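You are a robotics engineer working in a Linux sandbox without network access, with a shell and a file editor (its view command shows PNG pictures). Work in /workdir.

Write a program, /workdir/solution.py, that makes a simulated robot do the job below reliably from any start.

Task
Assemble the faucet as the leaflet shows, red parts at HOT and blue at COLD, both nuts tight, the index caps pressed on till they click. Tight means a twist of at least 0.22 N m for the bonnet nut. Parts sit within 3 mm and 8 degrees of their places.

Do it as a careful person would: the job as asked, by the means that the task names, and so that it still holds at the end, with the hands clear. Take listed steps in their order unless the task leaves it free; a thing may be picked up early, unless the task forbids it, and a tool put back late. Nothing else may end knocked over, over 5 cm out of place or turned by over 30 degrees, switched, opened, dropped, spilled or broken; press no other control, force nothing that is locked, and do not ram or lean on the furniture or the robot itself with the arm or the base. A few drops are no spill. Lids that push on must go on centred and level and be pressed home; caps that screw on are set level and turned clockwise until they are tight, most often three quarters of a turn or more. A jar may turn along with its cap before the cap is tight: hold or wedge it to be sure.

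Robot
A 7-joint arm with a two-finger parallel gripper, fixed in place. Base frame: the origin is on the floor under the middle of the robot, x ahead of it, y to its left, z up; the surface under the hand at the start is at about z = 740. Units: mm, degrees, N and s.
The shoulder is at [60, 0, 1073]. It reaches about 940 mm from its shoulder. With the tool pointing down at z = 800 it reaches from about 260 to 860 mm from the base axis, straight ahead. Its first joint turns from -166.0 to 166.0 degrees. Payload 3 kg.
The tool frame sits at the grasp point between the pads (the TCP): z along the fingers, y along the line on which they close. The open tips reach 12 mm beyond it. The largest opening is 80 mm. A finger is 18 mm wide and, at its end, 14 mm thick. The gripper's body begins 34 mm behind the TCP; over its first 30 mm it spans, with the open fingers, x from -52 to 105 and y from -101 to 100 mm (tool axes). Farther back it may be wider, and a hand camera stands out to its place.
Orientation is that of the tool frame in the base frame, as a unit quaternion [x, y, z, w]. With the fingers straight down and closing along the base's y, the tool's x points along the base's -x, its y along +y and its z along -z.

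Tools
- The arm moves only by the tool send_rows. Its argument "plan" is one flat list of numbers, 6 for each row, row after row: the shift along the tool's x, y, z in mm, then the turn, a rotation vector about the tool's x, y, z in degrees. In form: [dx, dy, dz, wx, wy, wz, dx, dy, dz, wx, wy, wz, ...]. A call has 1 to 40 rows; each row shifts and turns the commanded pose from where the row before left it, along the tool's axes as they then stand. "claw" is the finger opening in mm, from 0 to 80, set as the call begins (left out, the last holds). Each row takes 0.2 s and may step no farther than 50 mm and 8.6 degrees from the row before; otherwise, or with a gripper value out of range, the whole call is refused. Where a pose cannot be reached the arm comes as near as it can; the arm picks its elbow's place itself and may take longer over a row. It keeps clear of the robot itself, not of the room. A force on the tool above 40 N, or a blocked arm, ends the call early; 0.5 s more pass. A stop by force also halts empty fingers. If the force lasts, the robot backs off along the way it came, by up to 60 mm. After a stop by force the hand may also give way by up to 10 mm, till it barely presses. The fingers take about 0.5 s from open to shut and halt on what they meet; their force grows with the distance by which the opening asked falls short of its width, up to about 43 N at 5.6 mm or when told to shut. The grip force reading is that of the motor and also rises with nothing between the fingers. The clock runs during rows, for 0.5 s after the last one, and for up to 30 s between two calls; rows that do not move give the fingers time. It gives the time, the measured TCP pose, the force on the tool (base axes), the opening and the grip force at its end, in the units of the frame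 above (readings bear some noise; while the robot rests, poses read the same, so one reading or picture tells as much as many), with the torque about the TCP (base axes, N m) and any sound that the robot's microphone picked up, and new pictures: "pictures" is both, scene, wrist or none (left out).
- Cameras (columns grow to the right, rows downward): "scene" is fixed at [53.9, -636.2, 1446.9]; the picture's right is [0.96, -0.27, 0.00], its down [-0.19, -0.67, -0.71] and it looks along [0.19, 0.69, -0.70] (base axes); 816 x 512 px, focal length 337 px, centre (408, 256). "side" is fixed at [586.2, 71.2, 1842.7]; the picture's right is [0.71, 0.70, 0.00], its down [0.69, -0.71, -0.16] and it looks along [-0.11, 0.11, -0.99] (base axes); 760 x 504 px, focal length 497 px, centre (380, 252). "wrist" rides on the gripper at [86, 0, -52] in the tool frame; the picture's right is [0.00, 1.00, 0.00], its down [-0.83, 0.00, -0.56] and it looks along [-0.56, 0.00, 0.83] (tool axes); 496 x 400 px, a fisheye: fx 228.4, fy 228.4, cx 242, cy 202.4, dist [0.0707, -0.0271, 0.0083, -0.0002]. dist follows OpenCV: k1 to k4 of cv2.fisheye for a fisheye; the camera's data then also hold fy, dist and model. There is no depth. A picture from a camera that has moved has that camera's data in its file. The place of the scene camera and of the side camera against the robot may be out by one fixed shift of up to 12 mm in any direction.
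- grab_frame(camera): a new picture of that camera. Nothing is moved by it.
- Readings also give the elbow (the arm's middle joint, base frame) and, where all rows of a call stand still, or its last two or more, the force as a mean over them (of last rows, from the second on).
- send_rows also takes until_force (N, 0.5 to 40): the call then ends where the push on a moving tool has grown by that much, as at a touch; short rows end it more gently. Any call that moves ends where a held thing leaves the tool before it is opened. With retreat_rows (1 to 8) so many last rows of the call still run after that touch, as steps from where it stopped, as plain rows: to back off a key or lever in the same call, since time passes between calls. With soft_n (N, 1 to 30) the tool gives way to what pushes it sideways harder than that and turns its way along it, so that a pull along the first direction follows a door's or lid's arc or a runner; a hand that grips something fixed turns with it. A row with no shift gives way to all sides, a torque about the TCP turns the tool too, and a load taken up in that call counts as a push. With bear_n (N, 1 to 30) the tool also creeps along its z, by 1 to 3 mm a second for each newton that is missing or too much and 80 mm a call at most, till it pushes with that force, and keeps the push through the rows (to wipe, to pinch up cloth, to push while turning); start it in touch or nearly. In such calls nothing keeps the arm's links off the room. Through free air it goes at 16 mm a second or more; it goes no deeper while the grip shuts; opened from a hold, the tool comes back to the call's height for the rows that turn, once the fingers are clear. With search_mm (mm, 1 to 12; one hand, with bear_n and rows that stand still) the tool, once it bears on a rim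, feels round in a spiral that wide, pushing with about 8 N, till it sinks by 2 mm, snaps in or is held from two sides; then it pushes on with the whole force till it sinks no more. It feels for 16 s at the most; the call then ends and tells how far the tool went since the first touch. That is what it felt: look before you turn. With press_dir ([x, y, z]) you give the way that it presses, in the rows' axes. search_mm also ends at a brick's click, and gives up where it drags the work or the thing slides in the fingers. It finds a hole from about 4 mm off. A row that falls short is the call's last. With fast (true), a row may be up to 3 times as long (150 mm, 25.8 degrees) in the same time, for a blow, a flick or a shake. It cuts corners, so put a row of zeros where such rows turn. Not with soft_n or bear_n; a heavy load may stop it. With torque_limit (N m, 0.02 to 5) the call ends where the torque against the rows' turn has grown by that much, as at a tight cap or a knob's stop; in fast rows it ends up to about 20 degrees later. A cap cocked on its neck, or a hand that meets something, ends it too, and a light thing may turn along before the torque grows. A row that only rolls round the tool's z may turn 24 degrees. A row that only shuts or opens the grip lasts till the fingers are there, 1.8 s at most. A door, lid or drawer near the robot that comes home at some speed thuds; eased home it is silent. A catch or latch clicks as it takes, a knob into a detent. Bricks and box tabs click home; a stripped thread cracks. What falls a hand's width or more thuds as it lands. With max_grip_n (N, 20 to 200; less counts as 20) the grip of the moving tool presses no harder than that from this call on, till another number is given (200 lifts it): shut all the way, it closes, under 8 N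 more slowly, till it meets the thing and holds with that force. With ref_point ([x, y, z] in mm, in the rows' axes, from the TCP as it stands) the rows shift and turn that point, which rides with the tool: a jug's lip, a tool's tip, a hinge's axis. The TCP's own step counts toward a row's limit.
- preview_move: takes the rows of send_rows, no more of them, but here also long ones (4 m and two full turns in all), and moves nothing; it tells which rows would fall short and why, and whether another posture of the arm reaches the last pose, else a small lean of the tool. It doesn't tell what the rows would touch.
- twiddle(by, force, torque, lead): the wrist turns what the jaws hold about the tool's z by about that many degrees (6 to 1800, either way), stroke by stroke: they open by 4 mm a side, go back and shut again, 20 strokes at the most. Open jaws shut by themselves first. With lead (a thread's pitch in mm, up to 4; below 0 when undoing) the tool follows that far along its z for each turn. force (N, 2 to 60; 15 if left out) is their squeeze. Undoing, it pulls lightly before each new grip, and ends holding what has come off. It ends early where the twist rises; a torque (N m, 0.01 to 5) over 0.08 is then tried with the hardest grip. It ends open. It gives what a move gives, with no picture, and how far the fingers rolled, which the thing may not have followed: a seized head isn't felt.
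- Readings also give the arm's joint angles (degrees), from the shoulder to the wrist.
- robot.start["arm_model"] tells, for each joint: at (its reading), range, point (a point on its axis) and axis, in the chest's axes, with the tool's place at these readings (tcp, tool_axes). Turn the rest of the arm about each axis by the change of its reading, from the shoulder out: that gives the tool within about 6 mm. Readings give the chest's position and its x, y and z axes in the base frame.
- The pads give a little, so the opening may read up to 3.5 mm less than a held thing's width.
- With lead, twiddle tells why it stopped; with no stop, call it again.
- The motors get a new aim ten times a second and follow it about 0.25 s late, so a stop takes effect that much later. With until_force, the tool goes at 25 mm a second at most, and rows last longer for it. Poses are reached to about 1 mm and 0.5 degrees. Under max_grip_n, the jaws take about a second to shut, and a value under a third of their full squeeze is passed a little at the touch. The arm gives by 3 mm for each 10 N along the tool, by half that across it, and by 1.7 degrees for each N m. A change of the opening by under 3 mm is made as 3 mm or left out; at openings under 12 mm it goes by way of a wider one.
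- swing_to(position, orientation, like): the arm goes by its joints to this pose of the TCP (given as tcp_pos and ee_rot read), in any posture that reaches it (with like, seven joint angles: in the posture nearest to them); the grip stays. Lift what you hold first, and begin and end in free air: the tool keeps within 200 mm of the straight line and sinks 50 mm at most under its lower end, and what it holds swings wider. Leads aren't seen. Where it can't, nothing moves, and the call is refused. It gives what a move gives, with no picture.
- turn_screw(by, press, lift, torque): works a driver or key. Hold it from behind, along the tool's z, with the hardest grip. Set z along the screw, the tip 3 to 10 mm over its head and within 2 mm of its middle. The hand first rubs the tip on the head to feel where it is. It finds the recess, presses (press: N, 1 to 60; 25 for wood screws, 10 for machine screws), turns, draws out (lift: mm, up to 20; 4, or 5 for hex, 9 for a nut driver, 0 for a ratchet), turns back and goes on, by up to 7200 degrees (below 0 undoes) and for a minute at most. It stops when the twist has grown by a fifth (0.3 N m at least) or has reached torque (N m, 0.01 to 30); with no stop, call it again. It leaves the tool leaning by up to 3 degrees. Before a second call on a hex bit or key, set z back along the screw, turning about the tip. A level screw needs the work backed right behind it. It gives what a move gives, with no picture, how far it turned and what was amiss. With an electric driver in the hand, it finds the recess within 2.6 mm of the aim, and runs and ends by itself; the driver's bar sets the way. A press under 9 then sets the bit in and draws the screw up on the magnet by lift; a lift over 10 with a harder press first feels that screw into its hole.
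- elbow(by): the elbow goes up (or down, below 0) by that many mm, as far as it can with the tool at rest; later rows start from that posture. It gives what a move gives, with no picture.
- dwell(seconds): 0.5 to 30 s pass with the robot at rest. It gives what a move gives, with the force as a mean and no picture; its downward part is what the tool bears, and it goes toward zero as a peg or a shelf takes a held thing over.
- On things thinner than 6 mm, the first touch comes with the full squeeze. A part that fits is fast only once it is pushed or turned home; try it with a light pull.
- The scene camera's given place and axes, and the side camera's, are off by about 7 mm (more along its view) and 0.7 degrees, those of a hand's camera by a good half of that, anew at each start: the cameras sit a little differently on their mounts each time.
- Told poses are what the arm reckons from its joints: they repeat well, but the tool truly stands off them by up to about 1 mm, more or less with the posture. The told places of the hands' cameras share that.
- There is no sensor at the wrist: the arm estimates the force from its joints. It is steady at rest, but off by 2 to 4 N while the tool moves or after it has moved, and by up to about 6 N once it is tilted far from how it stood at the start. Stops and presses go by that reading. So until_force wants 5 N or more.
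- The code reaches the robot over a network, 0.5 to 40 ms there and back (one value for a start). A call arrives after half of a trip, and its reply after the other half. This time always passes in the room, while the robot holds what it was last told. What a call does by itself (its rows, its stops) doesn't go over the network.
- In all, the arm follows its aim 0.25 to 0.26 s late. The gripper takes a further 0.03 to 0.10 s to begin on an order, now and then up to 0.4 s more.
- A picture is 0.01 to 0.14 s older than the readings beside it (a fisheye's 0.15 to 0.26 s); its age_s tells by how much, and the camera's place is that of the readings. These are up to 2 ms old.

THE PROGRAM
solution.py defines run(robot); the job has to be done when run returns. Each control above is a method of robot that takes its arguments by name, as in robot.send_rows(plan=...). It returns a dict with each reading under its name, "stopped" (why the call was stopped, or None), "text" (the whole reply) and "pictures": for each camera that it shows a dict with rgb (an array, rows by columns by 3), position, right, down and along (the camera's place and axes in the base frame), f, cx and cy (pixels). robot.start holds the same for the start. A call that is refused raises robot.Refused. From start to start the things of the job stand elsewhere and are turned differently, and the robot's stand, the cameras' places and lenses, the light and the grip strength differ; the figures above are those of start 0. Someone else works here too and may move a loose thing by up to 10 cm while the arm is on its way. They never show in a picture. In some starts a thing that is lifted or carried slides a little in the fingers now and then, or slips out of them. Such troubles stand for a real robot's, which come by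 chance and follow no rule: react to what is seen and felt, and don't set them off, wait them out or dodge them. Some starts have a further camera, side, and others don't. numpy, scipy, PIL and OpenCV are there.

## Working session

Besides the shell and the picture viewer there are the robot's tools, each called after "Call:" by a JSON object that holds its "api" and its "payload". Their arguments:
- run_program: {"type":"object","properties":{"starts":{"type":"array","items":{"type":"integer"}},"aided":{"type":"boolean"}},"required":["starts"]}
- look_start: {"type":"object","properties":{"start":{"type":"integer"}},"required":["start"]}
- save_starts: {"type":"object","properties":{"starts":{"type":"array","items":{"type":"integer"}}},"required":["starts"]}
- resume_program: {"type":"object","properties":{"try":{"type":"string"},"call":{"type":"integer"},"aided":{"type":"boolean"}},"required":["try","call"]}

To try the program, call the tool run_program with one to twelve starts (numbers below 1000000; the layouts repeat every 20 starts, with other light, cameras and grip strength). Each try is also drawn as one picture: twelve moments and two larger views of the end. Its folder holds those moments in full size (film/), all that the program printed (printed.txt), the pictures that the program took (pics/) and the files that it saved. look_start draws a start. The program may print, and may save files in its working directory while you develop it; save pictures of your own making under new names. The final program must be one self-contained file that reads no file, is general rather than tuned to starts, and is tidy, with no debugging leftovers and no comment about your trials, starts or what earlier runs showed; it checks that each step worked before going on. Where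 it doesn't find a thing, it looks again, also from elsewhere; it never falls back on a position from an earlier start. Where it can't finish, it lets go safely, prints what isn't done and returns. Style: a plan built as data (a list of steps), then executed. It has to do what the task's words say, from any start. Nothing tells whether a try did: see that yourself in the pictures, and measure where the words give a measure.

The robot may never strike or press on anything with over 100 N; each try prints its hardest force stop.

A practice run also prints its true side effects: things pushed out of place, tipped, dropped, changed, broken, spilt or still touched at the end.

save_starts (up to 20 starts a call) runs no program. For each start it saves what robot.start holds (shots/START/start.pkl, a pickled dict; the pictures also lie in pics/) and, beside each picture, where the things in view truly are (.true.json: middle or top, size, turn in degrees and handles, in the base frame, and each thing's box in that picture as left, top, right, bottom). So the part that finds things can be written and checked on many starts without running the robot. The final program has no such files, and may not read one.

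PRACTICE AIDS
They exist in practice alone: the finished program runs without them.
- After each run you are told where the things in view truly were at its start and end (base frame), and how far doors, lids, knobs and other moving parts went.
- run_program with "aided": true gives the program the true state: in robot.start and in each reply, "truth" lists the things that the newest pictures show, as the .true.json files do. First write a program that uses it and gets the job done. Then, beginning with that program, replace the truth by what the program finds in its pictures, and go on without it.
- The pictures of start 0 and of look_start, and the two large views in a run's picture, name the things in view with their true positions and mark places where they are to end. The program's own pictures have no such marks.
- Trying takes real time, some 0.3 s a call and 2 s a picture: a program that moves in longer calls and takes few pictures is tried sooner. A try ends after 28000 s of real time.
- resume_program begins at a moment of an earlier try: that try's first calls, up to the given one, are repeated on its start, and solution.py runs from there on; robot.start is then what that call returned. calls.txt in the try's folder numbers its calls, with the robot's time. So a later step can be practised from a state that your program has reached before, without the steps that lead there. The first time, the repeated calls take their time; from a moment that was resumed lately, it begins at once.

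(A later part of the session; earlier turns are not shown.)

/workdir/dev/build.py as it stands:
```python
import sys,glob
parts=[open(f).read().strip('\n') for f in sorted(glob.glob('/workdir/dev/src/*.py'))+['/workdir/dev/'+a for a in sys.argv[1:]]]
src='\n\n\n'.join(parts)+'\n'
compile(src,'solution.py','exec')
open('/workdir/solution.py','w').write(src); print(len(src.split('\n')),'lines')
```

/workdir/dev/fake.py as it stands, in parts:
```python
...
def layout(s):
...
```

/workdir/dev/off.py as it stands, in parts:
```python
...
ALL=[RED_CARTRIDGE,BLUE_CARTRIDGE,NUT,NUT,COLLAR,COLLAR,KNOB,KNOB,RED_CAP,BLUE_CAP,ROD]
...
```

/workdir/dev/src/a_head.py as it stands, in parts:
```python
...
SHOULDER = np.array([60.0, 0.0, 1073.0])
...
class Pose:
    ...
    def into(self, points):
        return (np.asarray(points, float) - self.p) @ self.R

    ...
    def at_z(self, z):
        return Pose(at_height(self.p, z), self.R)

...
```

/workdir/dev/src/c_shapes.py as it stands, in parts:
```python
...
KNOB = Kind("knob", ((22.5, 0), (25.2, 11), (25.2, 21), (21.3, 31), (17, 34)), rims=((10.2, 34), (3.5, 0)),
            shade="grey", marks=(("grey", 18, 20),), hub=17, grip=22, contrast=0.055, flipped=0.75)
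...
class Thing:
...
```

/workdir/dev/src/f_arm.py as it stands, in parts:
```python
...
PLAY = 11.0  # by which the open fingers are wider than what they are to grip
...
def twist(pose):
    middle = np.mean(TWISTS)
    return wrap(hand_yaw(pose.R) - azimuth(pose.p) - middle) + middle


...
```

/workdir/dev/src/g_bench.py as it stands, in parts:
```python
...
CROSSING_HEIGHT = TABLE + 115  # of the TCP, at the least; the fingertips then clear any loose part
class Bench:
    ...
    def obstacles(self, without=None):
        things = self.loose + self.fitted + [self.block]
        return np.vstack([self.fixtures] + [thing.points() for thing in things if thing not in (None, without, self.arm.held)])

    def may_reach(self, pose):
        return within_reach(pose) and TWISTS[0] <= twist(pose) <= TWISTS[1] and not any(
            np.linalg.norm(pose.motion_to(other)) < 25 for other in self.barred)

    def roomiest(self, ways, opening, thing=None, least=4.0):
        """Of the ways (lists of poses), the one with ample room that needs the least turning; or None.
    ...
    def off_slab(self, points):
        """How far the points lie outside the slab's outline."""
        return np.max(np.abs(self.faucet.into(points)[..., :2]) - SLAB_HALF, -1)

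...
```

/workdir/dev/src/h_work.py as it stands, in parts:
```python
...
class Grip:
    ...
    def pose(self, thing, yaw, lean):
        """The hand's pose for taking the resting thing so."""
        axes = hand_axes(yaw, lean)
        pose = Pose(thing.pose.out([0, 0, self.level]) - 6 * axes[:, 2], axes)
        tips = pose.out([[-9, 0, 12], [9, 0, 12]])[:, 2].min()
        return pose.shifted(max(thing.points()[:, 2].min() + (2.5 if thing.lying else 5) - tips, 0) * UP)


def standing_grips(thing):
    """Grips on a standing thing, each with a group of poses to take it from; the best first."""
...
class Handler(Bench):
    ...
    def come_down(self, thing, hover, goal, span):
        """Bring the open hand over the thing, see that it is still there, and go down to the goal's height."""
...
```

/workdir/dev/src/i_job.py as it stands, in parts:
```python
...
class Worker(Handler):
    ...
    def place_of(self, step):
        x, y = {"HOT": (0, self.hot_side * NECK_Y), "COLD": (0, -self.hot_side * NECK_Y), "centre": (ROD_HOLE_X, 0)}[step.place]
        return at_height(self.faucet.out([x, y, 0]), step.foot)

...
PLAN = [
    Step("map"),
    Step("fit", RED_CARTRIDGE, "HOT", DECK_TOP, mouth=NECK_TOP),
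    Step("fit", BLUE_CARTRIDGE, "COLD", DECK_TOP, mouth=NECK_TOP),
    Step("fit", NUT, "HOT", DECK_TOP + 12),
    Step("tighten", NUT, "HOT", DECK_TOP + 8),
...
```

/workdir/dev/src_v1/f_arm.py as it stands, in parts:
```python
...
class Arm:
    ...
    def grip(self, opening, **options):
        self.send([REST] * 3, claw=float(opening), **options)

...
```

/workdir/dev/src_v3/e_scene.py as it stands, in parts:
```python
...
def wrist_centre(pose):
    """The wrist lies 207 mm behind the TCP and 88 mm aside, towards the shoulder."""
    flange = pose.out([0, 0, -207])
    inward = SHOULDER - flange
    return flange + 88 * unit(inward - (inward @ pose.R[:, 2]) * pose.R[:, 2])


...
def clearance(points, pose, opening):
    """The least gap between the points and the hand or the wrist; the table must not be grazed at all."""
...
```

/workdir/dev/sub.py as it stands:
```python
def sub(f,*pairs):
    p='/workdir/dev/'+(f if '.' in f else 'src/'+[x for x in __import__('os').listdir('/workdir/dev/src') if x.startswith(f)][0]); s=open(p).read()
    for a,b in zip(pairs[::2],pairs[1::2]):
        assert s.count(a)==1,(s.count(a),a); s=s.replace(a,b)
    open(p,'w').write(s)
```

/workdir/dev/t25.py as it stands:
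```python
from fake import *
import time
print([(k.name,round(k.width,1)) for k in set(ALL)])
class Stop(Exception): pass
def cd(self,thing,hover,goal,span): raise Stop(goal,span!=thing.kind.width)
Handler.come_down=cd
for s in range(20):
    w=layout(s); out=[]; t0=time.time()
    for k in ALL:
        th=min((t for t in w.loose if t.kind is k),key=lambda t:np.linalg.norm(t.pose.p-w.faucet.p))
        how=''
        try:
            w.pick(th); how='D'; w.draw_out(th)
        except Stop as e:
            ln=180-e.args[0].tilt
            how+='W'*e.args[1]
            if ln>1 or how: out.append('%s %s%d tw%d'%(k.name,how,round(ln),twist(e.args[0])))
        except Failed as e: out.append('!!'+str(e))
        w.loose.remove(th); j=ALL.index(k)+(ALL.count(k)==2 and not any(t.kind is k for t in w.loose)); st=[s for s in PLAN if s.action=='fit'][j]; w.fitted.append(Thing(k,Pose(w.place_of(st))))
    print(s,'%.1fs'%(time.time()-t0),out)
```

```bash
cd /workdir/dev; ls ../runs | tail -12; grep -n "stopped on its way" -B2 ../runs/046_*221*/log.txt | cut -c1-260 | head -30; cat fake.py; cat t60.py
```

```text
045_start218
045_start219
046_start220
046_start221
046_start222
046_start223
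046_start224
046_start225
046_start226
046_start227
046_start228
046_start229
338-332 619.4 look<look_from<look_at<look_round<measure<find<fetch<fit [356.4 -51.6 880.2] tw 140 ln 0 o 57.4/0 F [ 1.9 -1.2  0.2] Tz 0.04 q3 16  
339-333 621.8 move<travel<look_from<look_at<look_round<measure<find<fetch<fit [312.6 -56.8 880. ] tw 85 ln 0 o 57.4/0 F [ 1.1 -2.6 -0.7] Tz -0.01 q3 88  out of reach, approached as far as the arm can: row 8 (row 8: joint 2, 4 at its end (1 is at the shoulder);
340:** fit the collar at COLD: the arm was stopped on its way
--
354-347 650.7 look<look_from<look_at<look_round<measure<find<fetch<fit [ 301.7 -626.8  880.6] tw 129 ln 0 o 57.4/0 F [ 1.9 -0.6 -2.1] Tz 0.00 q3 -3  
355-348 658.7 move<travel<look_from<look_at<measure<find<fetch<fit [ 278.  -141.   880.7] tw 133 ln 0 o 57.4/0 F [ 2.5 -0.7  1.2] Tz -0.04 q3 84  out of reach, approached as far as the arm can: row 12 (row 12: joint 4 at its end (1 is at the shoulder); short b
356:** fit the collar at COLD: the arm was stopped on its way
--
370-362 687.1 look<look_from<look_at<look_round<measure<find<fetch<fit [ 300.9 -621.3  880.8] tw 129 ln 0 o 57.4/0 F [ 2.4 -1.2 -0.8] Tz -0.01 q3 5  
371-363 694.9 move<travel<look_from<look_at<measure<find<fetch<fit [ 278.1 -143.   879.9] tw 132 ln 0 o 57.4/0 F [ 0.8 -0.5 -1.1] Tz -0.05 q3 83  out of reach, approached as far as the arm can: row 11 (row 11: joint 4 at its end (1 is at the shoulder); short b
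372:** fit the collar at COLD: the arm was stopped on its way
--
416-407 792.3 look<look_from<look_at<look_round<measure<find<fetch<fit [362.5 -43.2 880.3] tw 148 ln 0 o 57.4/0 F [ 2.3 -0.4 -1. ] Tz 0.01 q3 10  
417-408 795.1 move<travel<look_from<look_at<look_round<measure<find<fetch<fit [314.  -44.7 879.7] tw 78 ln 0 o 57.4/0 F [ 1.6 -1.1 -1.4] Tz -0.05 q3 88  out of reach, approached as far as the arm can: row 10 (row 10: joint 2, 4 at its end (1 is at the shoulder
418:** fit the collar at COLD: the arm was stopped on its way
--
539-524 1050.0 look<look_from<look_at<look_round<measure<find<fetch<fit [357.1 -55.5 880.4] tw 140 ln 0 o 57.4/0 F [ 1.9 -0.3 -1.4] Tz -0.07 q3 6  
540-525 1052.9 move<travel<look_from<look_at<look_round<measure<find<fetch<fit [314.6 -40.3 880.5] tw 67 ln 0 o 57.4/0 F [ 2.8 -1.4 -0.3] Tz -0.03 q3 88  out of reach, approached as far as the arm can: row 10 (row 10: joint 2, 4 at its end (1 is at the shoulde
541:** fit the collar at COLD: the arm was stopped on its way
--
555-539 1081.3 look<look_from<look_at<look_round<measure<find<fetch<fit [ 300.7 -623.6  880.3] tw 129 ln 0 o 57.4/0 F [ 2. -2. -2.] Tz -0.04 q3 -7  
556-540 1090.3 move<travel<look_from<look_at<measure<find<fetch<fit [ 286.8 -124.7  880.4] tw 119 ln 0 o 57.4/0 F [ 1.  -0.5 -0.5] Tz 0.08 q3 88  out of reach, approached as far as the arm can: row 12 (row 12: joint 2, 4 at its end (1 is at the shoulder); shor
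557:** fit the collar at COLD: the arm was stopped on its way
from off import *
import re
LEAF={}
for f in glob.glob('/workdir/runs/*/log.pkl'):
    pass
FR={4:(740,40,0),3:(690,90,0),6:(353.5,622.3,45),8:(353.5,480.8,45),14:(353.5,551.5,45),18:(740,90,0)}
class FakeArm:
    opening=80; held=None; hold=None
def layout(s):
    if s in FR: x,y,yaw=FR[s]; f=Pose(np.array([x,y,765.]),turn('z',yaw))
    else:
        d=pickle.load(open(f'/workdir/shots/{s}/start.pkl','rb')); f=spot_faucet(View(d['pictures']['wrist'],80,np.zeros(6)))
        R=turn('z',round(bearing(f.R[:,0])/45)*45); q=f.p@R; q[:2]=np.round((q[:2]-40)/50)*50+40; f=Pose(R@q,R)
    w=Worker.__new__(Worker); w.arm=FakeArm(); w.arm.aim=Pose(at_height(f.p,900),hand_axes(60+azimuth(f.p))); w.arm.pose=w.arm.aim
    w.faucet=f; w.fitted=[]; w.barred=[]; w.mount=np.zeros(6); w.hot_side=1
    L=[t for g in glob.glob(f'/workdir/shots/{s}/pics/*.true.json') for t in json.load(open(g))['things'] if t['name']=='leaflet']
    L=LEAVES.get(s) or (L and (*L[0]['centre'][:2],L[0]['yaw']))
    w.leaflet=Pose(np.array([L[0],L[1],740.]),turn('z',L[2]+90)).moved(np.array([-96.5,0,0,0,0,0])) if L else None
    w.fixtures=np.vstack([faucet_points(w.faucet)] + ([leaflet_points(w.leaflet)] if w.leaflet else []))
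    w.loose=[Thing(NAMES[t['name']],Pose(at_height(t['centre'],740+NAMES[t['name']].rest))) for t in truth(s) if t['name'] in NAMES]
    w.block=[Thing(ROD_BLOCK,t.pose.at_z(740)) for t in w.loose if t.kind is ROD][0]
    return w
LEAVES={11:(920,75,-81),15:(900,114,-81),16:(849,205,-87),19:(537,767,-51),7:(775,411,-39),9:(530,682,-39),12:(760,-532,-127),13:(724,640,-50),0:(857,108,-86),3:(902,-8,-93),6:(493,766,-47),14:(583,728,-47),18:(960,-21,-89),5:(467,698,-47),2:(617,661,-41),4:(969,-49,-90),10:(852,86,-81)}
from t58 import *
S=[]
r=Run('046_start221'); print(events(r), r.frame.p, r.leaflet.p)
replay('046_start221',1,COLLAR,S); replay('046_start221',2,COLLAR)
r=Run('046_start224'); print(r.frame.p)
for i in (353,360,367):
    c=r.calls[i]; p=Pose(c['p'],c['R']); print(i,r.frame.into(c['p']),'yaw',wrap(hand_yaw(c['R'])-bearing(r.frame.R[:,0])),'lean',180-p.tilt,'open',c['opening'])
    w=Worker.__new__(Worker); w.faucet=r.frame; w.hot_side=1
    for nm,pts in [('faucet',faucet_points(r.frame))]+[(s.kind.name+s.place,Thing(s.kind,Pose(w.place_of(s))).points()) for s in PLAN[9:11]]: print('   ',nm,clearance(pts,p,c['opening']))
    print([ (t['name'],r.frame.into(t['centre']).round()) for t in c['truth'] if 'cap' in t['name'] or 'rod' in t['name']])
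save(grid(S,8))
```

```bash
cd /workdir/dev; cp -r src src_v4; python build.py; python t25.py > t25_before.txt 2>&1; cat t25_before.txt; cat sub.py
```

```text
1467 lines
[('lift rod', 13.8), ('blue cartridge', 8.0), ('knob', 50.4), ('red cartridge', 8.0), ('collar', 45.9), ('red cap', 18.8), ('bonnet nut', 36.2), ('blue cap', 18.8)]
0 2.0s ['bonnet nut 25 tw38']
1 1.9s ['knob 15 tw63']
2 1.8s ['bonnet nut 15 tw47', 'blue cap 15 tw152']
3 2.7s ['bonnet nut D48 tw134', 'bonnet nut 15 tw46', 'knob 15 tw184']
4 1.8s ['blue cartridge 45 tw159']
5 1.9s []
6 1.9s ['blue cartridge 15 tw64', 'bonnet nut 15 tw121', 'bonnet nut 15 tw55']
7 1.9s ['red cartridge 15 tw126']
8 2.3s []
9 2.1s []
10 2.0s ['bonnet nut 15 tw62']
11 2.1s ['collar 15 tw64']
12 2.7s ['collar W15 tw104']
13 2.7s ['collar W15 tw66', 'knob 15 tw74']
14 1.9s []
15 1.8s []
16 2.1s ['knob 45 tw132']
17 1.7s ['red cartridge 15 tw52', 'bonnet nut 15 tw141']
18 1.9s ['blue cartridge 35 tw18', 'collar 15 tw26']
19 2.0s []
def sub(f,*pairs):
    p='/workdir/dev/'+(f if '.' in f else 'src/'+[x for x in __import__('os').listdir('/workdir/dev/src') if x.startswith(f)][0]); s=open(p).read()
    for a,b in zip(pairs[::2],pairs[1::2]):
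        assert s.count(a)==1,(s.count(a),a); s=s.replace(a,b)
    open(p,'w').write(s)
```

```bash
cd /workdir/dev; python - <<'E'
from sub import sub
sub('h','''    """Poses from this one straight up to the height `top`."""
    return [pose.at_z(z) for z in np.linspace(pose.p[2], top, 5)]''',
'''    """Poses from this one straight up to where the hand crosses the table, and at least to the height `top`."""
    return [pose.at_z(z) for z in np.linspace(pose.p[2], max(top, CROSSING_HEIGHT), 8)]''',
'def rising(pose, top):','def rising(pose, top=CROSSING_HEIGHT):',
'fallen = thing.lying or self.off_slab(thing.hub) < 0','fallen = not thing.upright or self.off_slab(thing.hub) < 0',
'self.come_down(thing, way[-1], way[0], grip.span)','self.come_down(thing, way[0].at_z(top), way[0], grip.span)',
'yield way[:-1] + rising(way[-1], heights.max() + 45)','yield way[:-1] + rising(way[-1])',
'inner, outer, hover = way[0], way[-5], way[-1]','inner, outer = way[0], way[-1].at_z(way[0].p[2])\n        hover = outer.at_z(heights.max() + 45)',
'yield rising(pose, CROSSING_HEIGHT) +','yield rising(pose) +')
sub('f','return np.linalg.norm(wrist_centre(pose) - SHOULDER) < 712','return 215 < np.linalg.norm(wrist_centre(pose) - SHOULDER) < 712')
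sub('g','lodged = self.off_slab(hub) < kind.extent and','lodged = self.off_slab(hub) < kind.extent + 15 and')
E
python build.py; python t25.py > t25_after.txt 2>&1; diff t25_before.txt t25_after.txt | grep '^>' ; sed -n 1,60p t58.py
```

```text
1468 lines
> [('knob', 50.4), ('collar', 45.9), ('bonnet nut', 36.2), ('blue cartridge', 8.0), ('red cartridge', 8.0), ('lift rod', 13.8), ('red cap', 18.8), ('blue cap', 18.8)]
> 0 2.8s ['bonnet nut 25 tw38']
> 1 2.8s ['knob 15 tw63']
> 2 2.4s ['bonnet nut 15 tw47', 'blue cap 15 tw152']
> 3 3.4s ['bonnet nut D48 tw134', 'bonnet nut 15 tw46', 'knob 15 tw184']
> 4 2.6s ['blue cartridge 45 tw159']
> 5 2.7s []
> 6 2.6s ['blue cartridge 15 tw64', 'bonnet nut 15 tw121', 'bonnet nut 15 tw55']
> 7 2.6s ['red cartridge 15 tw126']
> 8 3.3s []
> 9 3.1s []
> 10 3.0s ['bonnet nut 15 tw62']
> 11 3.0s ['collar 15 tw64']
> 12 3.8s ['collar W15 tw104']
> 13 3.6s ['collar W15 tw66', 'knob 15 tw74']
> 14 2.9s []
> 15 2.7s []
> 16 2.7s ['knob 35 tw132']
> 17 2.4s ['red cartridge 15 tw52', 'bonnet nut 15 tw141']
> 18 2.8s ['blue cartridge 35 tw18', 'collar 15 tw26']
> 19 2.9s []
from t55 import *
def events(r):
    idx=[i for i in r.pics() if "measure_lodged" in r.calls[i]["st"] or "search_faucet" in r.calls[i]["st"] and "measure" not in r.calls[i]["st"]]; return [idx[i:i+8] for i in range(0,len(idx)-7,8)]
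def replay(run,k,kind,show=None):
    a=Run(run); ref=[a.view(i) for i in [i for i in a.pics('map_table') if 'survey' not in a.calls[i]['st']][-8:]]
    new=[a.view(i) for i in events(a)[k]]; T={}
    for v in new:
        for t in v.truth:
            if t['name'] in NAMES and not any(q[0]==t['name'] and np.linalg.norm(np.array(q[1:])-t['centre'])<6 for q in T): T[(t['name'],*t['centre'])]=t
    first0=[t['centre'] for v in ref for t in v.truth]
    known=[];true=None
    for t in T.values():
        q=a.frame.into(t['centre']); seated=abs(q[0])<4 and abs(abs(q[1])-51)<4 and t['tilt']<3
        if NAMES[t['name']] is kind and not seated and np.linalg.norm(np.array(first0)-t['centre'],axis=1).min()>5: true=t
        else: known.append(Thing(NAMES[t['name']],Pose(np.array(t['centre'])-NAMES[t['name']].height/2*UP)))
    for v,b in zip(new,ref): v.keep_new(b,known)
    cells = plane_grid(a.frame, (220, 240), 4)[:, :, None] + np.arange(-24, 105, 4)[:, None] * UP
    likely = gaussian_filter(blend(new, cells, kind.shade), kind.radius / 8)
    print(run,k,kind.name,'true',true and (a.frame.into(true['centre']).round(),true['tilt']))
    for c in peaks(likely.max(2),15,.2)[:3]:
        hub=cells[c][likely[c].argmax()]; t=identify_askew(new,kind,hub)
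        print('   peak',a.frame.into(hub).round(),'%.2f'%likely[c].max(),t and (a.frame.into(t.pose.out([0,0,kind.height/2])).round(),round(t.pose.tilt),round(float(best_fit([v for v in new if v.shows(hub)],kind,t.pose,sideways(.01),2)[1]),3)))
    if show is not None and true: show+=[overlay(v,kind,Pose(np.array(true['centre'])-kind.height/2*UP),half=48,sc=2,dots=False) for v in new]
if __name__=='__main__':
    S=[]
    for e in (('045_start213',0,BLUE_CARTRIDGE),('045_start213',1,KNOB),('045_start213',2,KNOB),('045_start217',2,ROD),('045_start218',1,RED_CAP),('045_start218',5,RED_CAP),('045_start212',0,KNOB),('045_start219',0,RED_CAP)): replay(*e,S)
    save(grid(S,8))
```

```bash
cd /workdir/dev; cat > t61.py <<'E'
from fake import *
w=layout(16)
for k in ALL:
    th=min((t for t in w.loose if t.kind is k),key=lambda t:np.linalg.norm(t.pose.p-w.faucet.p))
    if k is KNOB:
        print(th.pose.p, w.faucet.into(th.pose.p))
        for grip,poses in standing_grips(th):
            way=w.roomiest((rising(p,806) for p in poses),grip.span+PLAY,th,4)
            if way:
                p=way[0]; print(180-p.tilt,twist(p),p.p)
                print([ (z,round(clearance(w.obstacles(th),p.at_z(z),grip.span+PLAY),1), round(np.linalg.norm(wrist_centre(p.at_z(z))-SHOULDER))) for z in range(int(p.p[2]),860,6)]); break
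    w.loose.remove(th); j=ALL.index(k)+(ALL.count(k)==2 and not any(t.kind is k for t in w.loose)); st=[s for s in PLAN if s.action=='fit'][j]; w.fitted.append(Thing(k,Pose(w.place_of(st))))
E
python t61.py
```

```text
[687.  89. 740.] [ 97. -51. -25.]
0.0 141.921077426348 [687.  89. 762.]
[(762, np.float64(7.8), 555), (768, np.float64(7.8), 554), (774, np.float64(7.8), 553), (780, np.float64(8.4), 552), (786, np.float64(11.9), 551), (792, np.float64(16.9), 550), (798, np.float64(22.4), 550), (804, np.float64(28.1), 549), (810, np.float64(33.9), 548), (816, np.float64(37.0), 548), (822, np.float64(38.7), 547), (828, np.float64(41.3), 547), (834, np.float64(44.5), 546), (840, np.float64(48.3), 546), (846, np.float64(52.4), 546), (852, np.float64(56.9), 545), (858, np.float64(61.7), 545)]
[504. 227. 740.] [-86.  87. -25.]
35.0 132.63017185231192 [500.77 228.18 760.91]
[(760, np.float64(7.5), 377), (766, np.float64(4.0), 375), (772, np.float64(3.3), 373), (778, np.float64(7.9), 370), (784, np.float64(10.6), 368), (790, np.float64(15.3), 366), (796, np.float64(20.2), 364), (802, np.float64(25.1), 362), (808, np.float64(27.4), 360), (814, np.float64(27.4), 358), (820, np.float64(27.6), 356), (826, np.float64(29.0), 355), (832, np.float64(31.2), 353), (838, np.float64(33.5), 352), (844, np.float64(35.7), 350), (850, np.float64(38.6), 349), (856, np.float64(42.2), 348)]
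```

```bash
cd /workdir/dev; python - <<'E'
from sub import sub
sub('h','max(top, CROSSING_HEIGHT), 8)]','max(top, CROSSING_HEIGHT), 12)]')
E
python build.py; python t25.py > t25_after.txt 2>&1; diff <(cut -d' ' -f1,3- t25_before.txt) <(cut -d' ' -f1,3- t25_after.txt); cut -d' ' -f2 t25_after.txt | tr '\n' ' '; python build.py log.py
```

```text
1468 lines
1c1
< [('lift 13.8), ('blue cartridge', 8.0), ('knob', 50.4), ('red cartridge', 8.0), ('collar', 45.9), ('red cap', 18.8), ('bonnet nut', 36.2), ('blue cap', 18.8)]
---
> [('bonnet 36.2), ('blue cartridge', 8.0), ('knob', 50.4), ('lift rod', 13.8), ('collar', 45.9), ('blue cap', 18.8), ('red cartridge', 8.0), ('red cap', 18.8)]
18c18
< 16 ['knob 45 tw132']
---
> 16 ['knob D48 tw130']
nut', 3.8s 3.9s 3.3s 4.1s 3.5s 3.6s 3.7s 3.6s 4.6s 4.2s 4.1s 3.9s 4.6s 4.4s 4.2s 3.8s 5.4s 3.4s 3.9s 4.0s 1513 lines
```

```bash
cd /workdir/dev; python build.py; cat > t61.py <<'E'
from fake import *
w=layout(16)
for k in ALL:
    th=min((t for t in w.loose if t.kind is k),key=lambda t:np.linalg.norm(t.pose.p-w.faucet.p))
    if k is KNOB and th.pose.p[0]<600:
        print(th.pose.p, w.faucet.into(th.pose.p), [(t.kind.name, w.faucet.into(t.pose.p).round()) for t in w.loose])
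        pts=w.obstacles(th)
        for grip,poses in standing_grips(th):
            for p in poses:
                if not w.may_reach(p): continue
                c=[round(float(clearance(pts,p.at_z(z),grip.span+PLAY)),1) for z in range(int(p.p[2])+1,860,6)]
                if min(c)>0: print(round(180-p.tilt),round(twist(p)),c)
    w.loose.remove(th); j=ALL.index(k)+(ALL.count(k)==2 and not any(t.kind is k for t in w.loose)); st=[s for s in PLAN if s.action=='fit'][j]; w.fitted.append(Thing(k,Pose(w.place_of(st))))
E
python t61.py
```

```text
1468 lines
[504. 227. 740.] [-86.  87. -25.] [('knob', array([-86.,  87., -25.])), ('blue cap', array([ -13., -237.,  -25.])), ('lift rod', array([  -5., -311.,  -20.])), ('red cap', array([-170., -132.,  -25.]))]
25 133 [0.3, 1.4, 1.3, 3.2, 8.6, 14.1, 19.5, 24.9, 27.4, 27.5, 27.6, 28.9, 31.3, 34.2, 37.1, 40.3, 43.9]
25 -47 [2.1, 1.4, 1.3, 3.2, 8.6, 14.1, 19.5, 24.9, 27.4, 27.5, 27.6, 28.9, 31.3, 34.2, 37.1, 40.3, 43.9]
35 133 [6.9, 3.4, 4.1, 8.1, 11.3, 16.1, 21.0, 25.9, 27.5, 27.4, 27.7, 29.3, 31.6, 33.8, 36.1, 39.2, 42.9]
45 133 [6.1, 2.5, 6.0, 10.2, 14.4, 18.7, 23.0, 27.4, 27.8, 27.4, 28.3, 30.1, 31.7, 33.5, 35.8, 38.8, 42.6]
45 143 [3.1, 2.1, 4.5, 1.8, 5.9, 10.2, 14.4, 18.7, 22.9, 27.2, 28.1, 29.0, 30.0, 31.7, 34.3, 37.7, 41.6]
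```

```bash
cd /workdir/dev; python build.py log.py
```

```text
1513 lines
```

Call:
{"api": "run_program", "payload": {"starts": [236,256,243,232,233,244,238,230,231,234,235,237], "aided": true}}

```text
start 236: the program ran to its end; ended at 543 s after 325 calls; force stops 0; side effects: none; picture: runs/047_start236/film.png
truly, at the start (base frame, mm): red valve cartridge middle [513.0, 492.0, 772.0], turned -7.0 degrees; chrome collar middle [422.0, 471.0, 753.0], turned -82.0 degrees; acrylic knob middle [504.0, 227.0, 757.0], turned 169.0 degrees; blue valve cartridge middle [688.0, 174.0, 772.0], turned 1.0 degrees; chrome collar middle [462.0, 98.0, 753.0], turned 75.0 degrees; acrylic knob middle [687.0, 89.0, 757.0], turned -152.0 degrees; lift rod middle [585.0, -171.0, 790.0], turned -113.0 degrees; bonnet nut middle [647.0, 420.0, 750.0], turned -11.0 degrees; red index cap middle [420.0, 8.0, 747.0], turned -50.0 degrees; bonnet nut middle [575.0, 382.0, 750.0], turned 24.0 degrees; blue index cap middle [577.0, -97.0, 747.0], turned 170.0 degrees; rod block middle [584.0, -170.0, 755.0], turned -113.0 degrees
truly, at the end (base frame, mm): red valve cartridge middle [590.0, 191.0, 819.0], turned -37.0 degrees; chrome collar middle [590.0, 88.0, 800.0], turned -131.0 degrees; acrylic knob middle [590.0, 89.0, 832.0], turned 168.0 degrees; blue valve cartridge middle [590.0, 90.0, 819.0], turned -18.0 degrees; chrome collar middle [590.0, 192.0, 800.0], turned -26.0 degrees; acrylic knob middle [590.0, 190.0, 832.0], turned 138.0 degrees; lift rod middle [610.0, 139.0, 810.0], turned -62.0 degrees; bonnet nut middle [590.0, 89.0, 805.0], turned -51.0 degrees; red index cap middle [590.0, 191.0, 852.0], turned -30.0 degrees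; bonnet nut middle [590.0, 191.0, 805.0], turned -17.0 degrees; blue index cap middle [590.0, 90.0, 852.0], turned -170.0 degrees; leaflet middle [849.0, 205.0, 873.0], turned -87.0 degrees

start 256: the program ran to its end; ended at 549 s after 324 calls; force stops 0; side effects: none; picture: runs/047_start256/film.png
truly, at the start (base frame, mm): red valve cartridge middle [513.0, 492.0, 772.0], turned -7.0 degrees; chrome collar middle [422.0, 471.0, 753.0], turned -82.0 degrees; acrylic knob middle [504.0, 227.0, 757.0], turned 169.0 degrees; blue valve cartridge middle [688.0, 174.0, 772.0], turned 1.0 degrees; chrome collar middle [462.0, 98.0, 753.0], turned 75.0 degrees; acrylic knob middle [687.0, 89.0, 757.0], turned -152.0 degrees; lift rod middle [585.0, -171.0, 790.0], turned -113.0 degrees; bonnet nut middle [647.0, 420.0, 750.0], turned -11.0 degrees; red index cap middle [420.0, 8.0, 747.0], turned -50.0 degrees; bonnet nut middle [575.0, 382.0, 750.0], turned 24.0 degrees; blue index cap middle [577.0, -97.0, 747.0], turned 170.0 degrees
truly, at the end (base frame, mm): red valve cartridge middle [590.0, 191.0, 819.0], turned -37.0 degrees; chrome collar middle [591.0, 88.0, 800.0], turned -132.0 degrees; acrylic knob middle [590.0, 89.0, 832.0], turned 98.0 degrees; blue valve cartridge middle [591.0, 89.0, 819.0], turned -19.0 degrees; chrome collar middle [590.0, 191.0, 800.0], turned -25.0 degrees; acrylic knob middle [591.0, 191.0, 832.0], turned 138.0 degrees; lift rod middle [609.0, 140.0, 810.0], turned -61.0 degrees; bonnet nut middle [590.0, 89.0, 805.0], turned -45.0 degrees; red index cap middle [591.0, 191.0, 853.0], turned -31.0 degrees; bonnet nut middle [590.0, 191.0, 805.0], turned -17.0 degrees; blue index cap middle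 [590.0, 89.0, 853.0], turned -170.0 degrees; leaflet middle [849.0, 205.0, 873.0], turned -87.0 degrees

start 243: the program ran to its end; ended at 612 s after 361 calls; force stops 0; side effects: none; picture: runs/047_start243/film.png
truly, at the start (base frame, mm): red valve cartridge middle [720.0, 337.0, 772.0], turned 168.0 degrees; chrome collar middle [532.0, 441.0, 753.0], turned -144.0 degrees; acrylic knob middle [567.0, 45.0, 757.0], turned 9.0 degrees; blue valve cartridge middle [587.0, 318.0, 772.0], turned 22.0 degrees; chrome collar middle [660.0, 247.0, 753.0], turned 159.0 degrees; acrylic knob middle [550.0, -264.0, 757.0], turned -22.0 degrees; lift rod middle [626.0, -132.0, 790.0], turned -81.0 degrees; bonnet nut middle [746.0, 452.0, 750.0], turned 30.0 degrees; red index cap middle [557.0, -176.0, 747.0], turned -73.0 degrees; bonnet nut middle [902.0, 251.0, 750.0], turned -91.0 degrees; blue index cap middle [744.0, -143.0, 747.0], turned 80.0 degrees
truly, at the end (base frame, mm): red valve cartridge middle [690.0, 141.0, 819.0], turned 148.0 degrees; chrome collar middle [690.0, 39.0, 800.0], turned 175.0 degrees; acrylic knob middle [691.0, 141.0, 832.0], turned 79.0 degrees; blue valve cartridge middle [690.0, 39.0, 819.0], turned -8.0 degrees; chrome collar middle [690.0, 140.0, 800.0], turned 148.0 degrees; acrylic knob middle [691.0, 39.0, 832.0], turned 18.0 degrees; lift rod middle [708.0, 92.0, 810.0], turned -59.0 degrees; bonnet nut middle [690.0, 39.0, 805.0], turned -13.0 degrees; red index cap middle [691.0, 142.0, 853.0], turned -43.0 degrees; bonnet nut middle [690.0, 141.0, 805.0], turned 176.0 degrees; blue index cap middle [690.0, 39.0, 853.0], turned 110.0 degrees; rod block middle [625.0, -131.0, 755.0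], turned -81.0 degrees; leaflet middle [904.0, -10.0, 873.0], turned -93.0 degrees

start 232: the program ran to its end; ended at 643 s after 360 calls; force stops 0; side effects: none; picture: runs/047_start232/film.png
truly, at the start (base frame, mm): red valve cartridge middle [545.0, -91.0, 772.0], turned 56.0 degrees; chrome collar middle [625.0, -104.0, 753.0], turned -93.0 degrees; acrylic knob middle [175.0, -535.0, 757.0], turned -124.0 degrees; blue valve cartridge middle [502.0, -505.0, 772.0], turned -30.0 degrees; chrome collar middle [492.0, -293.0, 753.0], turned -85.0 degrees; acrylic knob middle [356.0, -683.0, 757.0], turned 160.0 degrees; lift rod middle [314.0, -539.0, 790.0], turned -146.0 degrees; bonnet nut middle [705.0, -153.0, 750.0], turned 142.0 degrees; red index cap middle [236.0, -435.0, 747.0], turned -168.0 degrees; bonnet nut middle [781.0, -176.0, 750.0], turned -167.0 degrees; blue index cap middle [339.0, -452.0, 747.0], turned 176.0 degrees
truly, at the end (base frame, mm): red valve cartridge middle [552.0, -353.0, 819.0], turned 25.0 degrees; chrome collar middle [552.0, -353.0, 800.0], turned -112.0 degrees; acrylic knob middle [480.0, -425.0, 832.0], turned -94.0 degrees; blue valve cartridge middle [480.0, -425.0, 819.0], turned -30.0 degrees; chrome collar middle [480.0, -425.0, 800.0], turned -6.0 degrees; acrylic knob middle [552.0, -353.0, 832.0], turned -169.0 degrees; lift rod middle [529.0, -400.0, 810.0], turned -82.0 degrees; bonnet nut middle [552.0, -353.0, 805.0], turned 101.0 degrees; red index cap middle [552.0, -353.0, 853.0], turned -138.0 degrees; bonnet nut middle [480.0, -425.0, 805.0], turned 138.0 degrees; blue index cap middle [480.0, -425.0, 853.0], turned -175.0 degrees; leaflet middle [760.0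, -532.0, 873.0], turned -127.0 degrees; rod block middle [313.0, -538.0, 755.0], turned -146.0 degrees
[213] fit the collar at COLD: the collar is no longer where it was
[237] fit the collar at COLD: the collar is no longer where it was

start 233: the program ran to its end; ended at 710 s after 403 calls; force stops 0; side effects: none; picture: runs/047_start233/film.png
truly, at the start (base frame, mm): red valve cartridge middle [274.0, 611.0, 772.0], turned -92.0 degrees; chrome collar middle [367.0, 456.0, 753.0], turned -4.0 degrees; acrylic knob middle [635.0, 321.0, 757.0], turned 171.0 degrees; blue valve cartridge middle [495.0, 590.0, 772.0], turned -98.0 degrees; chrome collar middle [471.0, 387.0, 753.0], turned 24.0 degrees; acrylic knob middle [780.0, 338.0, 757.0], turned -149.0 degrees; lift rod middle [758.0, 245.0, 790.0], turned -76.0 degrees; bonnet nut middle [250.0, 502.0, 750.0], turned -88.0 degrees; red index cap middle [569.0, 171.0, 747.0], turned -168.0 degrees; bonnet nut middle [478.0, 660.0, 750.0], turned 65.0 degrees; blue index cap middle [544.0, 315.0, 747.0], turned 59.0 degrees
truly, at the end (base frame, mm): red valve cartridge middle [459.0, 517.0, 819.0], turned -112.0 degrees; chrome collar middle [531.0, 445.0, 800.0], turned 78.0 degrees; acrylic knob middle [459.0, 517.0, 832.0], turned -15.0 degrees; blue valve cartridge middle [531.0, 445.0, 819.0], turned -108.0 degrees; chrome collar middle [459.0, 516.0, 800.0], turned 37.0 degrees; acrylic knob middle [532.0, 445.0, 832.0], turned -160.0 degrees; lift rod middle [510.0, 493.0, 810.0], turned -34.0 degrees; bonnet nut middle [531.0, 445.0, 805.0], turned -129.0 degrees; red index cap middle [459.0, 517.0, 852.0], turned -138.0 degrees; bonnet nut middle [459.0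, 517.0, 805.0], turned 55.0 degrees; blue index cap middle [531.0, 445.0, 853.0], turned 69.0 degrees
[238] fit the knob at HOT: the knob slipped out of the fingers

start 244: the program ran to its end; ended at 542 s after 329 calls; force stops 0; side effects: none; picture: runs/047_start244/film.png
truly, at the start (base frame, mm): red valve cartridge middle [640.0, 279.0, 772.0], turned 28.0 degrees; chrome collar middle [681.0, 209.0, 753.0], turned -132.0 degrees; acrylic knob middle [591.0, 20.0, 757.0], turned 59.0 degrees; blue valve cartridge middle [894.0, 308.0, 772.0], turned 81.0 degrees; chrome collar middle [571.0, 138.0, 753.0], turned 115.0 degrees; acrylic knob middle [674.0, -179.0, 757.0], turned -24.0 degrees; lift rod middle [739.0, -352.0, 790.0], turned -115.0 degrees; bonnet nut middle [678.0, 356.0, 750.0], turned -40.0 degrees; red index cap middle [590.0, -147.0, 747.0], turned -50.0 degrees; bonnet nut middle [769.0, 289.0, 750.0], turned 9.0 degrees; blue index cap middle [625.0, -59.0, 747.0], turned 98.0 degrees
truly, at the end (base frame, mm): red valve cartridge middle [740.0, 91.0, 819.0], turned 9.0 degrees; chrome collar middle [740.0, 90.0, 800.0], turned -142.0 degrees; acrylic knob middle [740.0, 91.0, 832.0], turned -11.0 degrees; blue valve cartridge middle [740.0, -11.0, 819.0], turned -20.0 degrees; chrome collar middle [741.0, -11.0, 800.0], turned 104.0 degrees; acrylic knob middle [740.0, -11.0, 832.0], turned -14.0 degrees; lift rod middle [761.0, 39.0, 810.0], turned -75.0 degrees; bonnet nut middle [740.0, -11.0, 805.0], turned -88.0 degrees; red index cap middle [741.0, 90.0, 853.0], turned -30.0 degrees; bonnet nut middle [740.0, 91.0, 805.0], turned -16.0 degrees; blue index cap middle [740.0, -11.0, 852.0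], turned 108.0 degrees

start 238: the program ran to its end; ended at 607 s after 356 calls; force stops 0; side effects: none; picture: runs/047_start238/film.png
truly, at the start (base frame, mm): red valve cartridge middle [817.0, 230.0, 772.0], turned 85.0 degrees; chrome collar middle [550.0, 281.0, 753.0], turned 73.0 degrees; acrylic knob middle [571.0, 159.0, 757.0], turned 160.0 degrees; blue valve cartridge middle [808.0, 460.0, 772.0], turned 30.0 degrees; chrome collar middle [823.0, 333.0, 753.0], turned -115.0 degrees; acrylic knob middle [609.0, -109.0, 757.0], turned -101.0 degrees; lift rod middle [697.0, -248.0, 790.0], turned -93.0 degrees; bonnet nut middle [698.0, 468.0, 750.0], turned 149.0 degrees; red index cap middle [537.0, -149.0, 747.0], turned 175.0 degrees; bonnet nut middle [615.0, 239.0, 750.0], turned -174.0 degrees; blue index cap middle [614.0, -47.0, 747.0], turned -28.0 degrees; rod block middle [695.0, -247.0, 755.0], turned -93.0 degrees
truly, at the end (base frame, mm): red valve cartridge middle [740.0, 141.0, 819.0], turned 74.0 degrees; chrome collar middle [741.0, 39.0, 800.0], turned 52.0 degrees; acrylic knob middle [740.0, 141.0, 832.0], turned 150.0 degrees; blue valve cartridge middle [740.0, 39.0, 819.0], turned 43.0 degrees; chrome collar middle [740.0, 140.0, 800.0], turned -90.0 degrees; acrylic knob middle [740.0, 39.0, 832.0], turned -70.0 degrees; lift rod middle [759.0, 89.0, 810.0], turned -60.0 degrees; bonnet nut middle [740.0, 39.0, 805.0], turned 101.0 degrees; red index cap middle [740.0, 141.0, 852.0], turned -155.0 degrees; bonnet nut middle [740.0, 141.0, 805.0], turned 158.0 degrees; blue index cap middle [740.0, 39.0, 852.0], turned -18.0 degrees
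[249] fit the knob at HOT: the knob slipped out of the fingers

start 230: the program ran to its end; ended at 554 s after 335 calls; force stops 0; side effects: none; picture: runs/047_start230/film.png
truly, at the start (base frame, mm): red valve cartridge middle [473.0, 426.0, 772.0], turned 69.0 degrees; chrome collar middle [660.0, 302.0, 753.0], turned 103.0 degrees; acrylic knob middle [426.0, 70.0, 757.0], turned -27.0 degrees; blue valve cartridge middle [691.0, 160.0, 772.0], turned -9.0 degrees; chrome collar middle [443.0, 520.0, 753.0], turned 97.0 degrees; acrylic knob middle [662.0, -10.0, 757.0], turned -78.0 degrees; lift rod middle [617.0, -199.0, 790.0], turned -55.0 degrees; bonnet nut middle [688.0, 486.0, 750.0], turned 23.0 degrees; red index cap middle [487.0, -61.0, 747.0], turned -23.0 degrees; bonnet nut middle [631.0, 412.0, 750.0], turned -54.0 degrees; blue index cap middle [555.0, -59.0, 747.0], turned 163.0 degrees
truly, at the end (base frame, mm): red valve cartridge middle [590.0, 192.0, 819.0], turned 39.0 degrees; chrome collar middle [590.0, 192.0, 800.0], turned 94.0 degrees; acrylic knob middle [590.0, 89.0, 832.0], turned -18.0 degrees; blue valve cartridge middle [590.0, 89.0, 819.0], turned 21.0 degrees; chrome collar middle [591.0, 89.0, 800.0], turned 49.0 degrees; acrylic knob middle [591.0, 191.0, 832.0], turned -88.0 degrees; lift rod middle [611.0, 141.0, 811.0], turned -26.0 degrees; bonnet nut middle [590.0, 89.0, 805.0], turned -52.0 degrees; red index cap middle [590.0, 192.0, 853.0], turned 5.0 degrees; bonnet nut middle [590.0, 191.0, 805.0], turned -82.0 degrees; blue index cap middle [590.0, 89.0, 853.0], turned 174.0 degrees; leaflet middle [852.0, 86.0, 873.0], turned -81.0 degrees
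[132] fit the bonnet nut at COLD: the bonnet nut is no longer where it was

start 231: the program ran to its end; ended at 984 s after 559 calls; force stops 0; side effects: none; picture: runs/047_start231/film.png
truly, at the start (base frame, mm): red valve cartridge middle [436.0, 464.0, 772.0], turned 119.0 degrees; chrome collar middle [488.0, 209.0, 753.0], turned -137.0 degrees; acrylic knob middle [654.0, -89.0, 757.0], turned -19.0 degrees; blue valve cartridge middle [587.0, 397.0, 772.0], turned 177.0 degrees; chrome collar middle [515.0, 45.0, 753.0], turned -72.0 degrees; acrylic knob middle [726.0, 86.0, 757.0], turned -2.0 degrees; lift rod middle [518.0, -304.0, 790.0], turned -80.0 degrees; bonnet nut middle [713.0, 290.0, 750.0], turned 164.0 degrees; red index cap middle [455.0, -131.0, 747.0], turned 81.0 degrees; bonnet nut middle [623.0, 303.0, 750.0], turned 62.0 degrees; blue index cap middle [500.0, -59.0, 747.0], turned -128.0 degrees
truly, at the end (base frame, mm): red valve cartridge middle [640.0, 141.0, 819.0], turned 78.0 degrees; chrome collar middle [640.0, 39.0, 800.0], turned -163.0 degrees; acrylic knob middle [640.0, 39.0, 832.0], turned 1.0 degrees; blue valve cartridge middle [640.0, 39.0, 819.0], turned 147.0 degrees; chrome collar middle [640.0, 140.0, 800.0], turned -70.0 degrees; acrylic knob middle [641.0, 141.0, 832.0], turned -90.0 degrees; lift rod middle [660.0, 90.0, 810.0], turned -37.0 degrees; bonnet nut middle [640.0, 141.0, 805.0], turned 145.0 degrees; red index cap middle [640.0, 141.0, 853.0], turned 171.0 degrees; bonnet nut middle [640.0, 39.0, 805.0], turned 17.0 degrees; blue index cap middle [640.0, 39.0, 852.0], turned 107.0 degrees; leaflet middle [920.0, 75.0, 873.0], turned -81.0 degrees
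[58] SLIDE move<travel<look_from held bonnet nut off [0.7 0.  4.5] tilt 0/-0 was [-0.4 -0.2  0.2] -0
[59] fit the bonnet nut at HOT: the bonnet nut slid in the fingers
[62] fit the bonnet nut at HOT: the bonnet nut slipped out of the fingers
[148] fit the bonnet nut at COLD: the bonnet nut slipped out of the fingers
[303] fit the red cap at HOT: the red cap slipped out of the fingers
[323] SLIDE move<travel<set_down held red cap off [ 1.7 -0.2  0.8] tilt 95/10 was [1.5 0.6 0.6] 0
[376] fit the blue cap at COLD: the blue cap slipped out of the fingers
[422] fit the blue cap at COLD: the blue cap is no longer where it was
[475] SLIDE move<travel<set_down held blue cap off [ 1.9  0.  -0. ] tilt 155/130 was [ 1.5  0.2 -0.7] -0

start 234: the program ran to its end; ended at 531 s after 317 calls; force stops 0; side effects: none; picture: runs/047_start234/film.png
truly, at the start (base frame, mm): red valve cartridge middle [187.0, 688.0, 772.0], turned -147.0 degrees; chrome collar middle [246.0, 716.0, 753.0], turned -50.0 degrees; acrylic knob middle [196.0, 507.0, 757.0], turned 79.0 degrees; blue valve cartridge middle [106.0, 530.0, 772.0], turned -179.0 degrees; chrome collar middle [425.0, 609.0, 753.0], turned 8.0 degrees; acrylic knob middle [396.0, 390.0, 757.0], turned 152.0 degrees; lift rod middle [595.0, 323.0, 790.0], turned -30.0 degrees; bonnet nut middle [62.0, 627.0, 750.0], turned -24.0 degrees; red index cap middle [406.0, 210.0, 747.0], turned 157.0 degrees; bonnet nut middle [162.0, 609.0, 750.0], turned 95.0 degrees; blue index cap middle [354.0, 242.0, 747.0], turned 176.0 degrees; rod block middle [594.0, 322.0, 755.0], turned -30.0 degrees
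truly, at the end (base frame, mm): red valve cartridge middle [318.0, 588.0, 819.0], turned -167.0 degrees; chrome collar middle [389.0, 516.0, 800.0], turned -70.0 degrees; acrylic knob middle [318.0, 588.0, 832.0], turned 89.0 degrees; blue valve cartridge middle [390.0, 516.0, 819.0], turned 149.0 degrees; chrome collar middle [317.0, 588.0, 800.0], turned -61.0 degrees; acrylic knob middle [390.0, 516.0, 832.0], turned 177.0 degrees; lift rod middle [368.0, 567.0, 810.0], turned 10.0 degrees; bonnet nut middle [390.0, 515.0, 805.0], turned -72.0 degrees; red index cap middle [318.0, 588.0, 852.0], turned -173.0 degrees; bonnet nut middle [317.0, 588.0, 805.0], turned 67.0 degrees; blue index cap middle [390.0, 516.0, 853.0], turned -164.0 degrees; leaflet middle [583.0, 728.0, 873.0], turned -47.0 degrees

start 235: the program ran to its end; ended at 518 s after 311 calls; force stops 0; side effects: none; picture: runs/047_start235/film.png
truly, at the start (base frame, mm): red valve cartridge middle [478.0, 258.0, 772.0], turned -128.0 degrees; chrome collar middle [615.0, 363.0, 753.0], turned 162.0 degrees; acrylic knob middle [517.0, 50.0, 757.0], turned -75.0 degrees; blue valve cartridge middle [721.0, 135.0, 772.0], turned -16.0 degrees; chrome collar middle [455.0, 493.0, 753.0], turned -90.0 degrees; acrylic knob middle [625.0, -288.0, 757.0], turned 32.0 degrees; lift rod middle [625.0, -111.0, 790.0], turned -55.0 degrees; bonnet nut middle [499.0, 343.0, 750.0], turned -1.0 degrees; red index cap middle [503.0, -180.0, 747.0], turned -18.0 degrees; bonnet nut middle [538.0, 241.0, 750.0], turned 81.0 degrees; blue index cap middle [428.0, 134.0, 747.0], turned 113.0 degrees
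truly, at the end (base frame, mm): red valve cartridge middle [640.0, 191.0, 819.0], turned -149.0 degrees; chrome collar middle [640.0, 192.0, 800.0], turned 152.0 degrees; acrylic knob middle [640.0, 191.0, 832.0], turned -55.0 degrees; blue valve cartridge middle [641.0, 89.0, 819.0], turned 54.0 degrees; chrome collar middle [640.0, 88.0, 800.0], turned -130.0 degrees; acrylic knob middle [641.0, 89.0, 832.0], turned 83.0 degrees; lift rod middle [659.0, 139.0, 810.0], turned -35.0 degrees; bonnet nut middle [640.0, 89.0, 805.0], turned -53.0 degrees; red index cap middle [640.0, 191.0, 852.0], turned 22.0 degrees; bonnet nut middle [640.0, 191.0, 805.0], turned 167.0 degrees; blue index cap middle [640.0, 89.0, 853.0], turned 124.0 degrees; leaflet middle [900.0, 114.0, 873.0], turned -81.0 degrees; rod block middle [623.0, -111.0, 755.0], turned -55.0 degrees

start 237: the program ran to its end; ended at 563 s after 331 calls; force stops 0; side effects: none; picture: runs/047_start237/film.png
truly, at the start (base frame, mm): red valve cartridge middle [97.0, 818.0, 772.0], turned 100.0 degrees; chrome collar middle [122.0, 443.0, 753.0], turned -138.0 degrees; acrylic knob middle [340.0, 641.0, 757.0], turned 141.0 degrees; blue valve cartridge middle [452.0, 425.0, 772.0], turned -141.0 degrees; chrome collar middle [191.0, 405.0, 753.0], turned -58.0 degrees; acrylic knob middle [573.0, 333.0, 757.0], turned -89.0 degrees; lift rod middle [455.0, 318.0, 790.0], turned -40.0 degrees; bonnet nut middle [224.0, 809.0, 750.0], turned -86.0 degrees; red index cap middle [390.0, 196.0, 747.0], turned -145.0 degrees; bonnet nut middle [193.0, 712.0, 750.0], turned -179.0 degrees; blue index cap middle [307.0, 368.0, 747.0], turned 13.0 degrees
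truly, at the end (base frame, mm): red valve cartridge middle [282.0, 552.0, 819.0], turned 89.0 degrees; chrome collar middle [355.0, 480.0, 800.0], turned -158.0 degrees; acrylic knob middle [282.0, 553.0, 832.0], turned -119.0 degrees; blue valve cartridge middle [354.0, 480.0, 819.0], turned -130.0 degrees; chrome collar middle [282.0, 551.0, 800.0], turned -78.0 degrees; acrylic knob middle [355.0, 480.0, 832.0], turned -79.0 degrees; lift rod middle [331.0, 532.0, 810.0], turned -34.0 degrees; bonnet nut middle [354.0, 480.0, 805.0], turned 174.0 degrees; red index cap middle [282.0, 552.0, 852.0], turned -105.0 degrees; bonnet nut middle [282.0, 552.0, 805.0], turned 154.0 degrees; blue index cap middle [354.0, 480.0, 853.0], turned 22.0 degrees; rod block middle [454.0, 318.0, 755.0], turned -40.0 degrees; leaflet middle [543.0, 688.0, 873.0], turned -35.0 degrees
```

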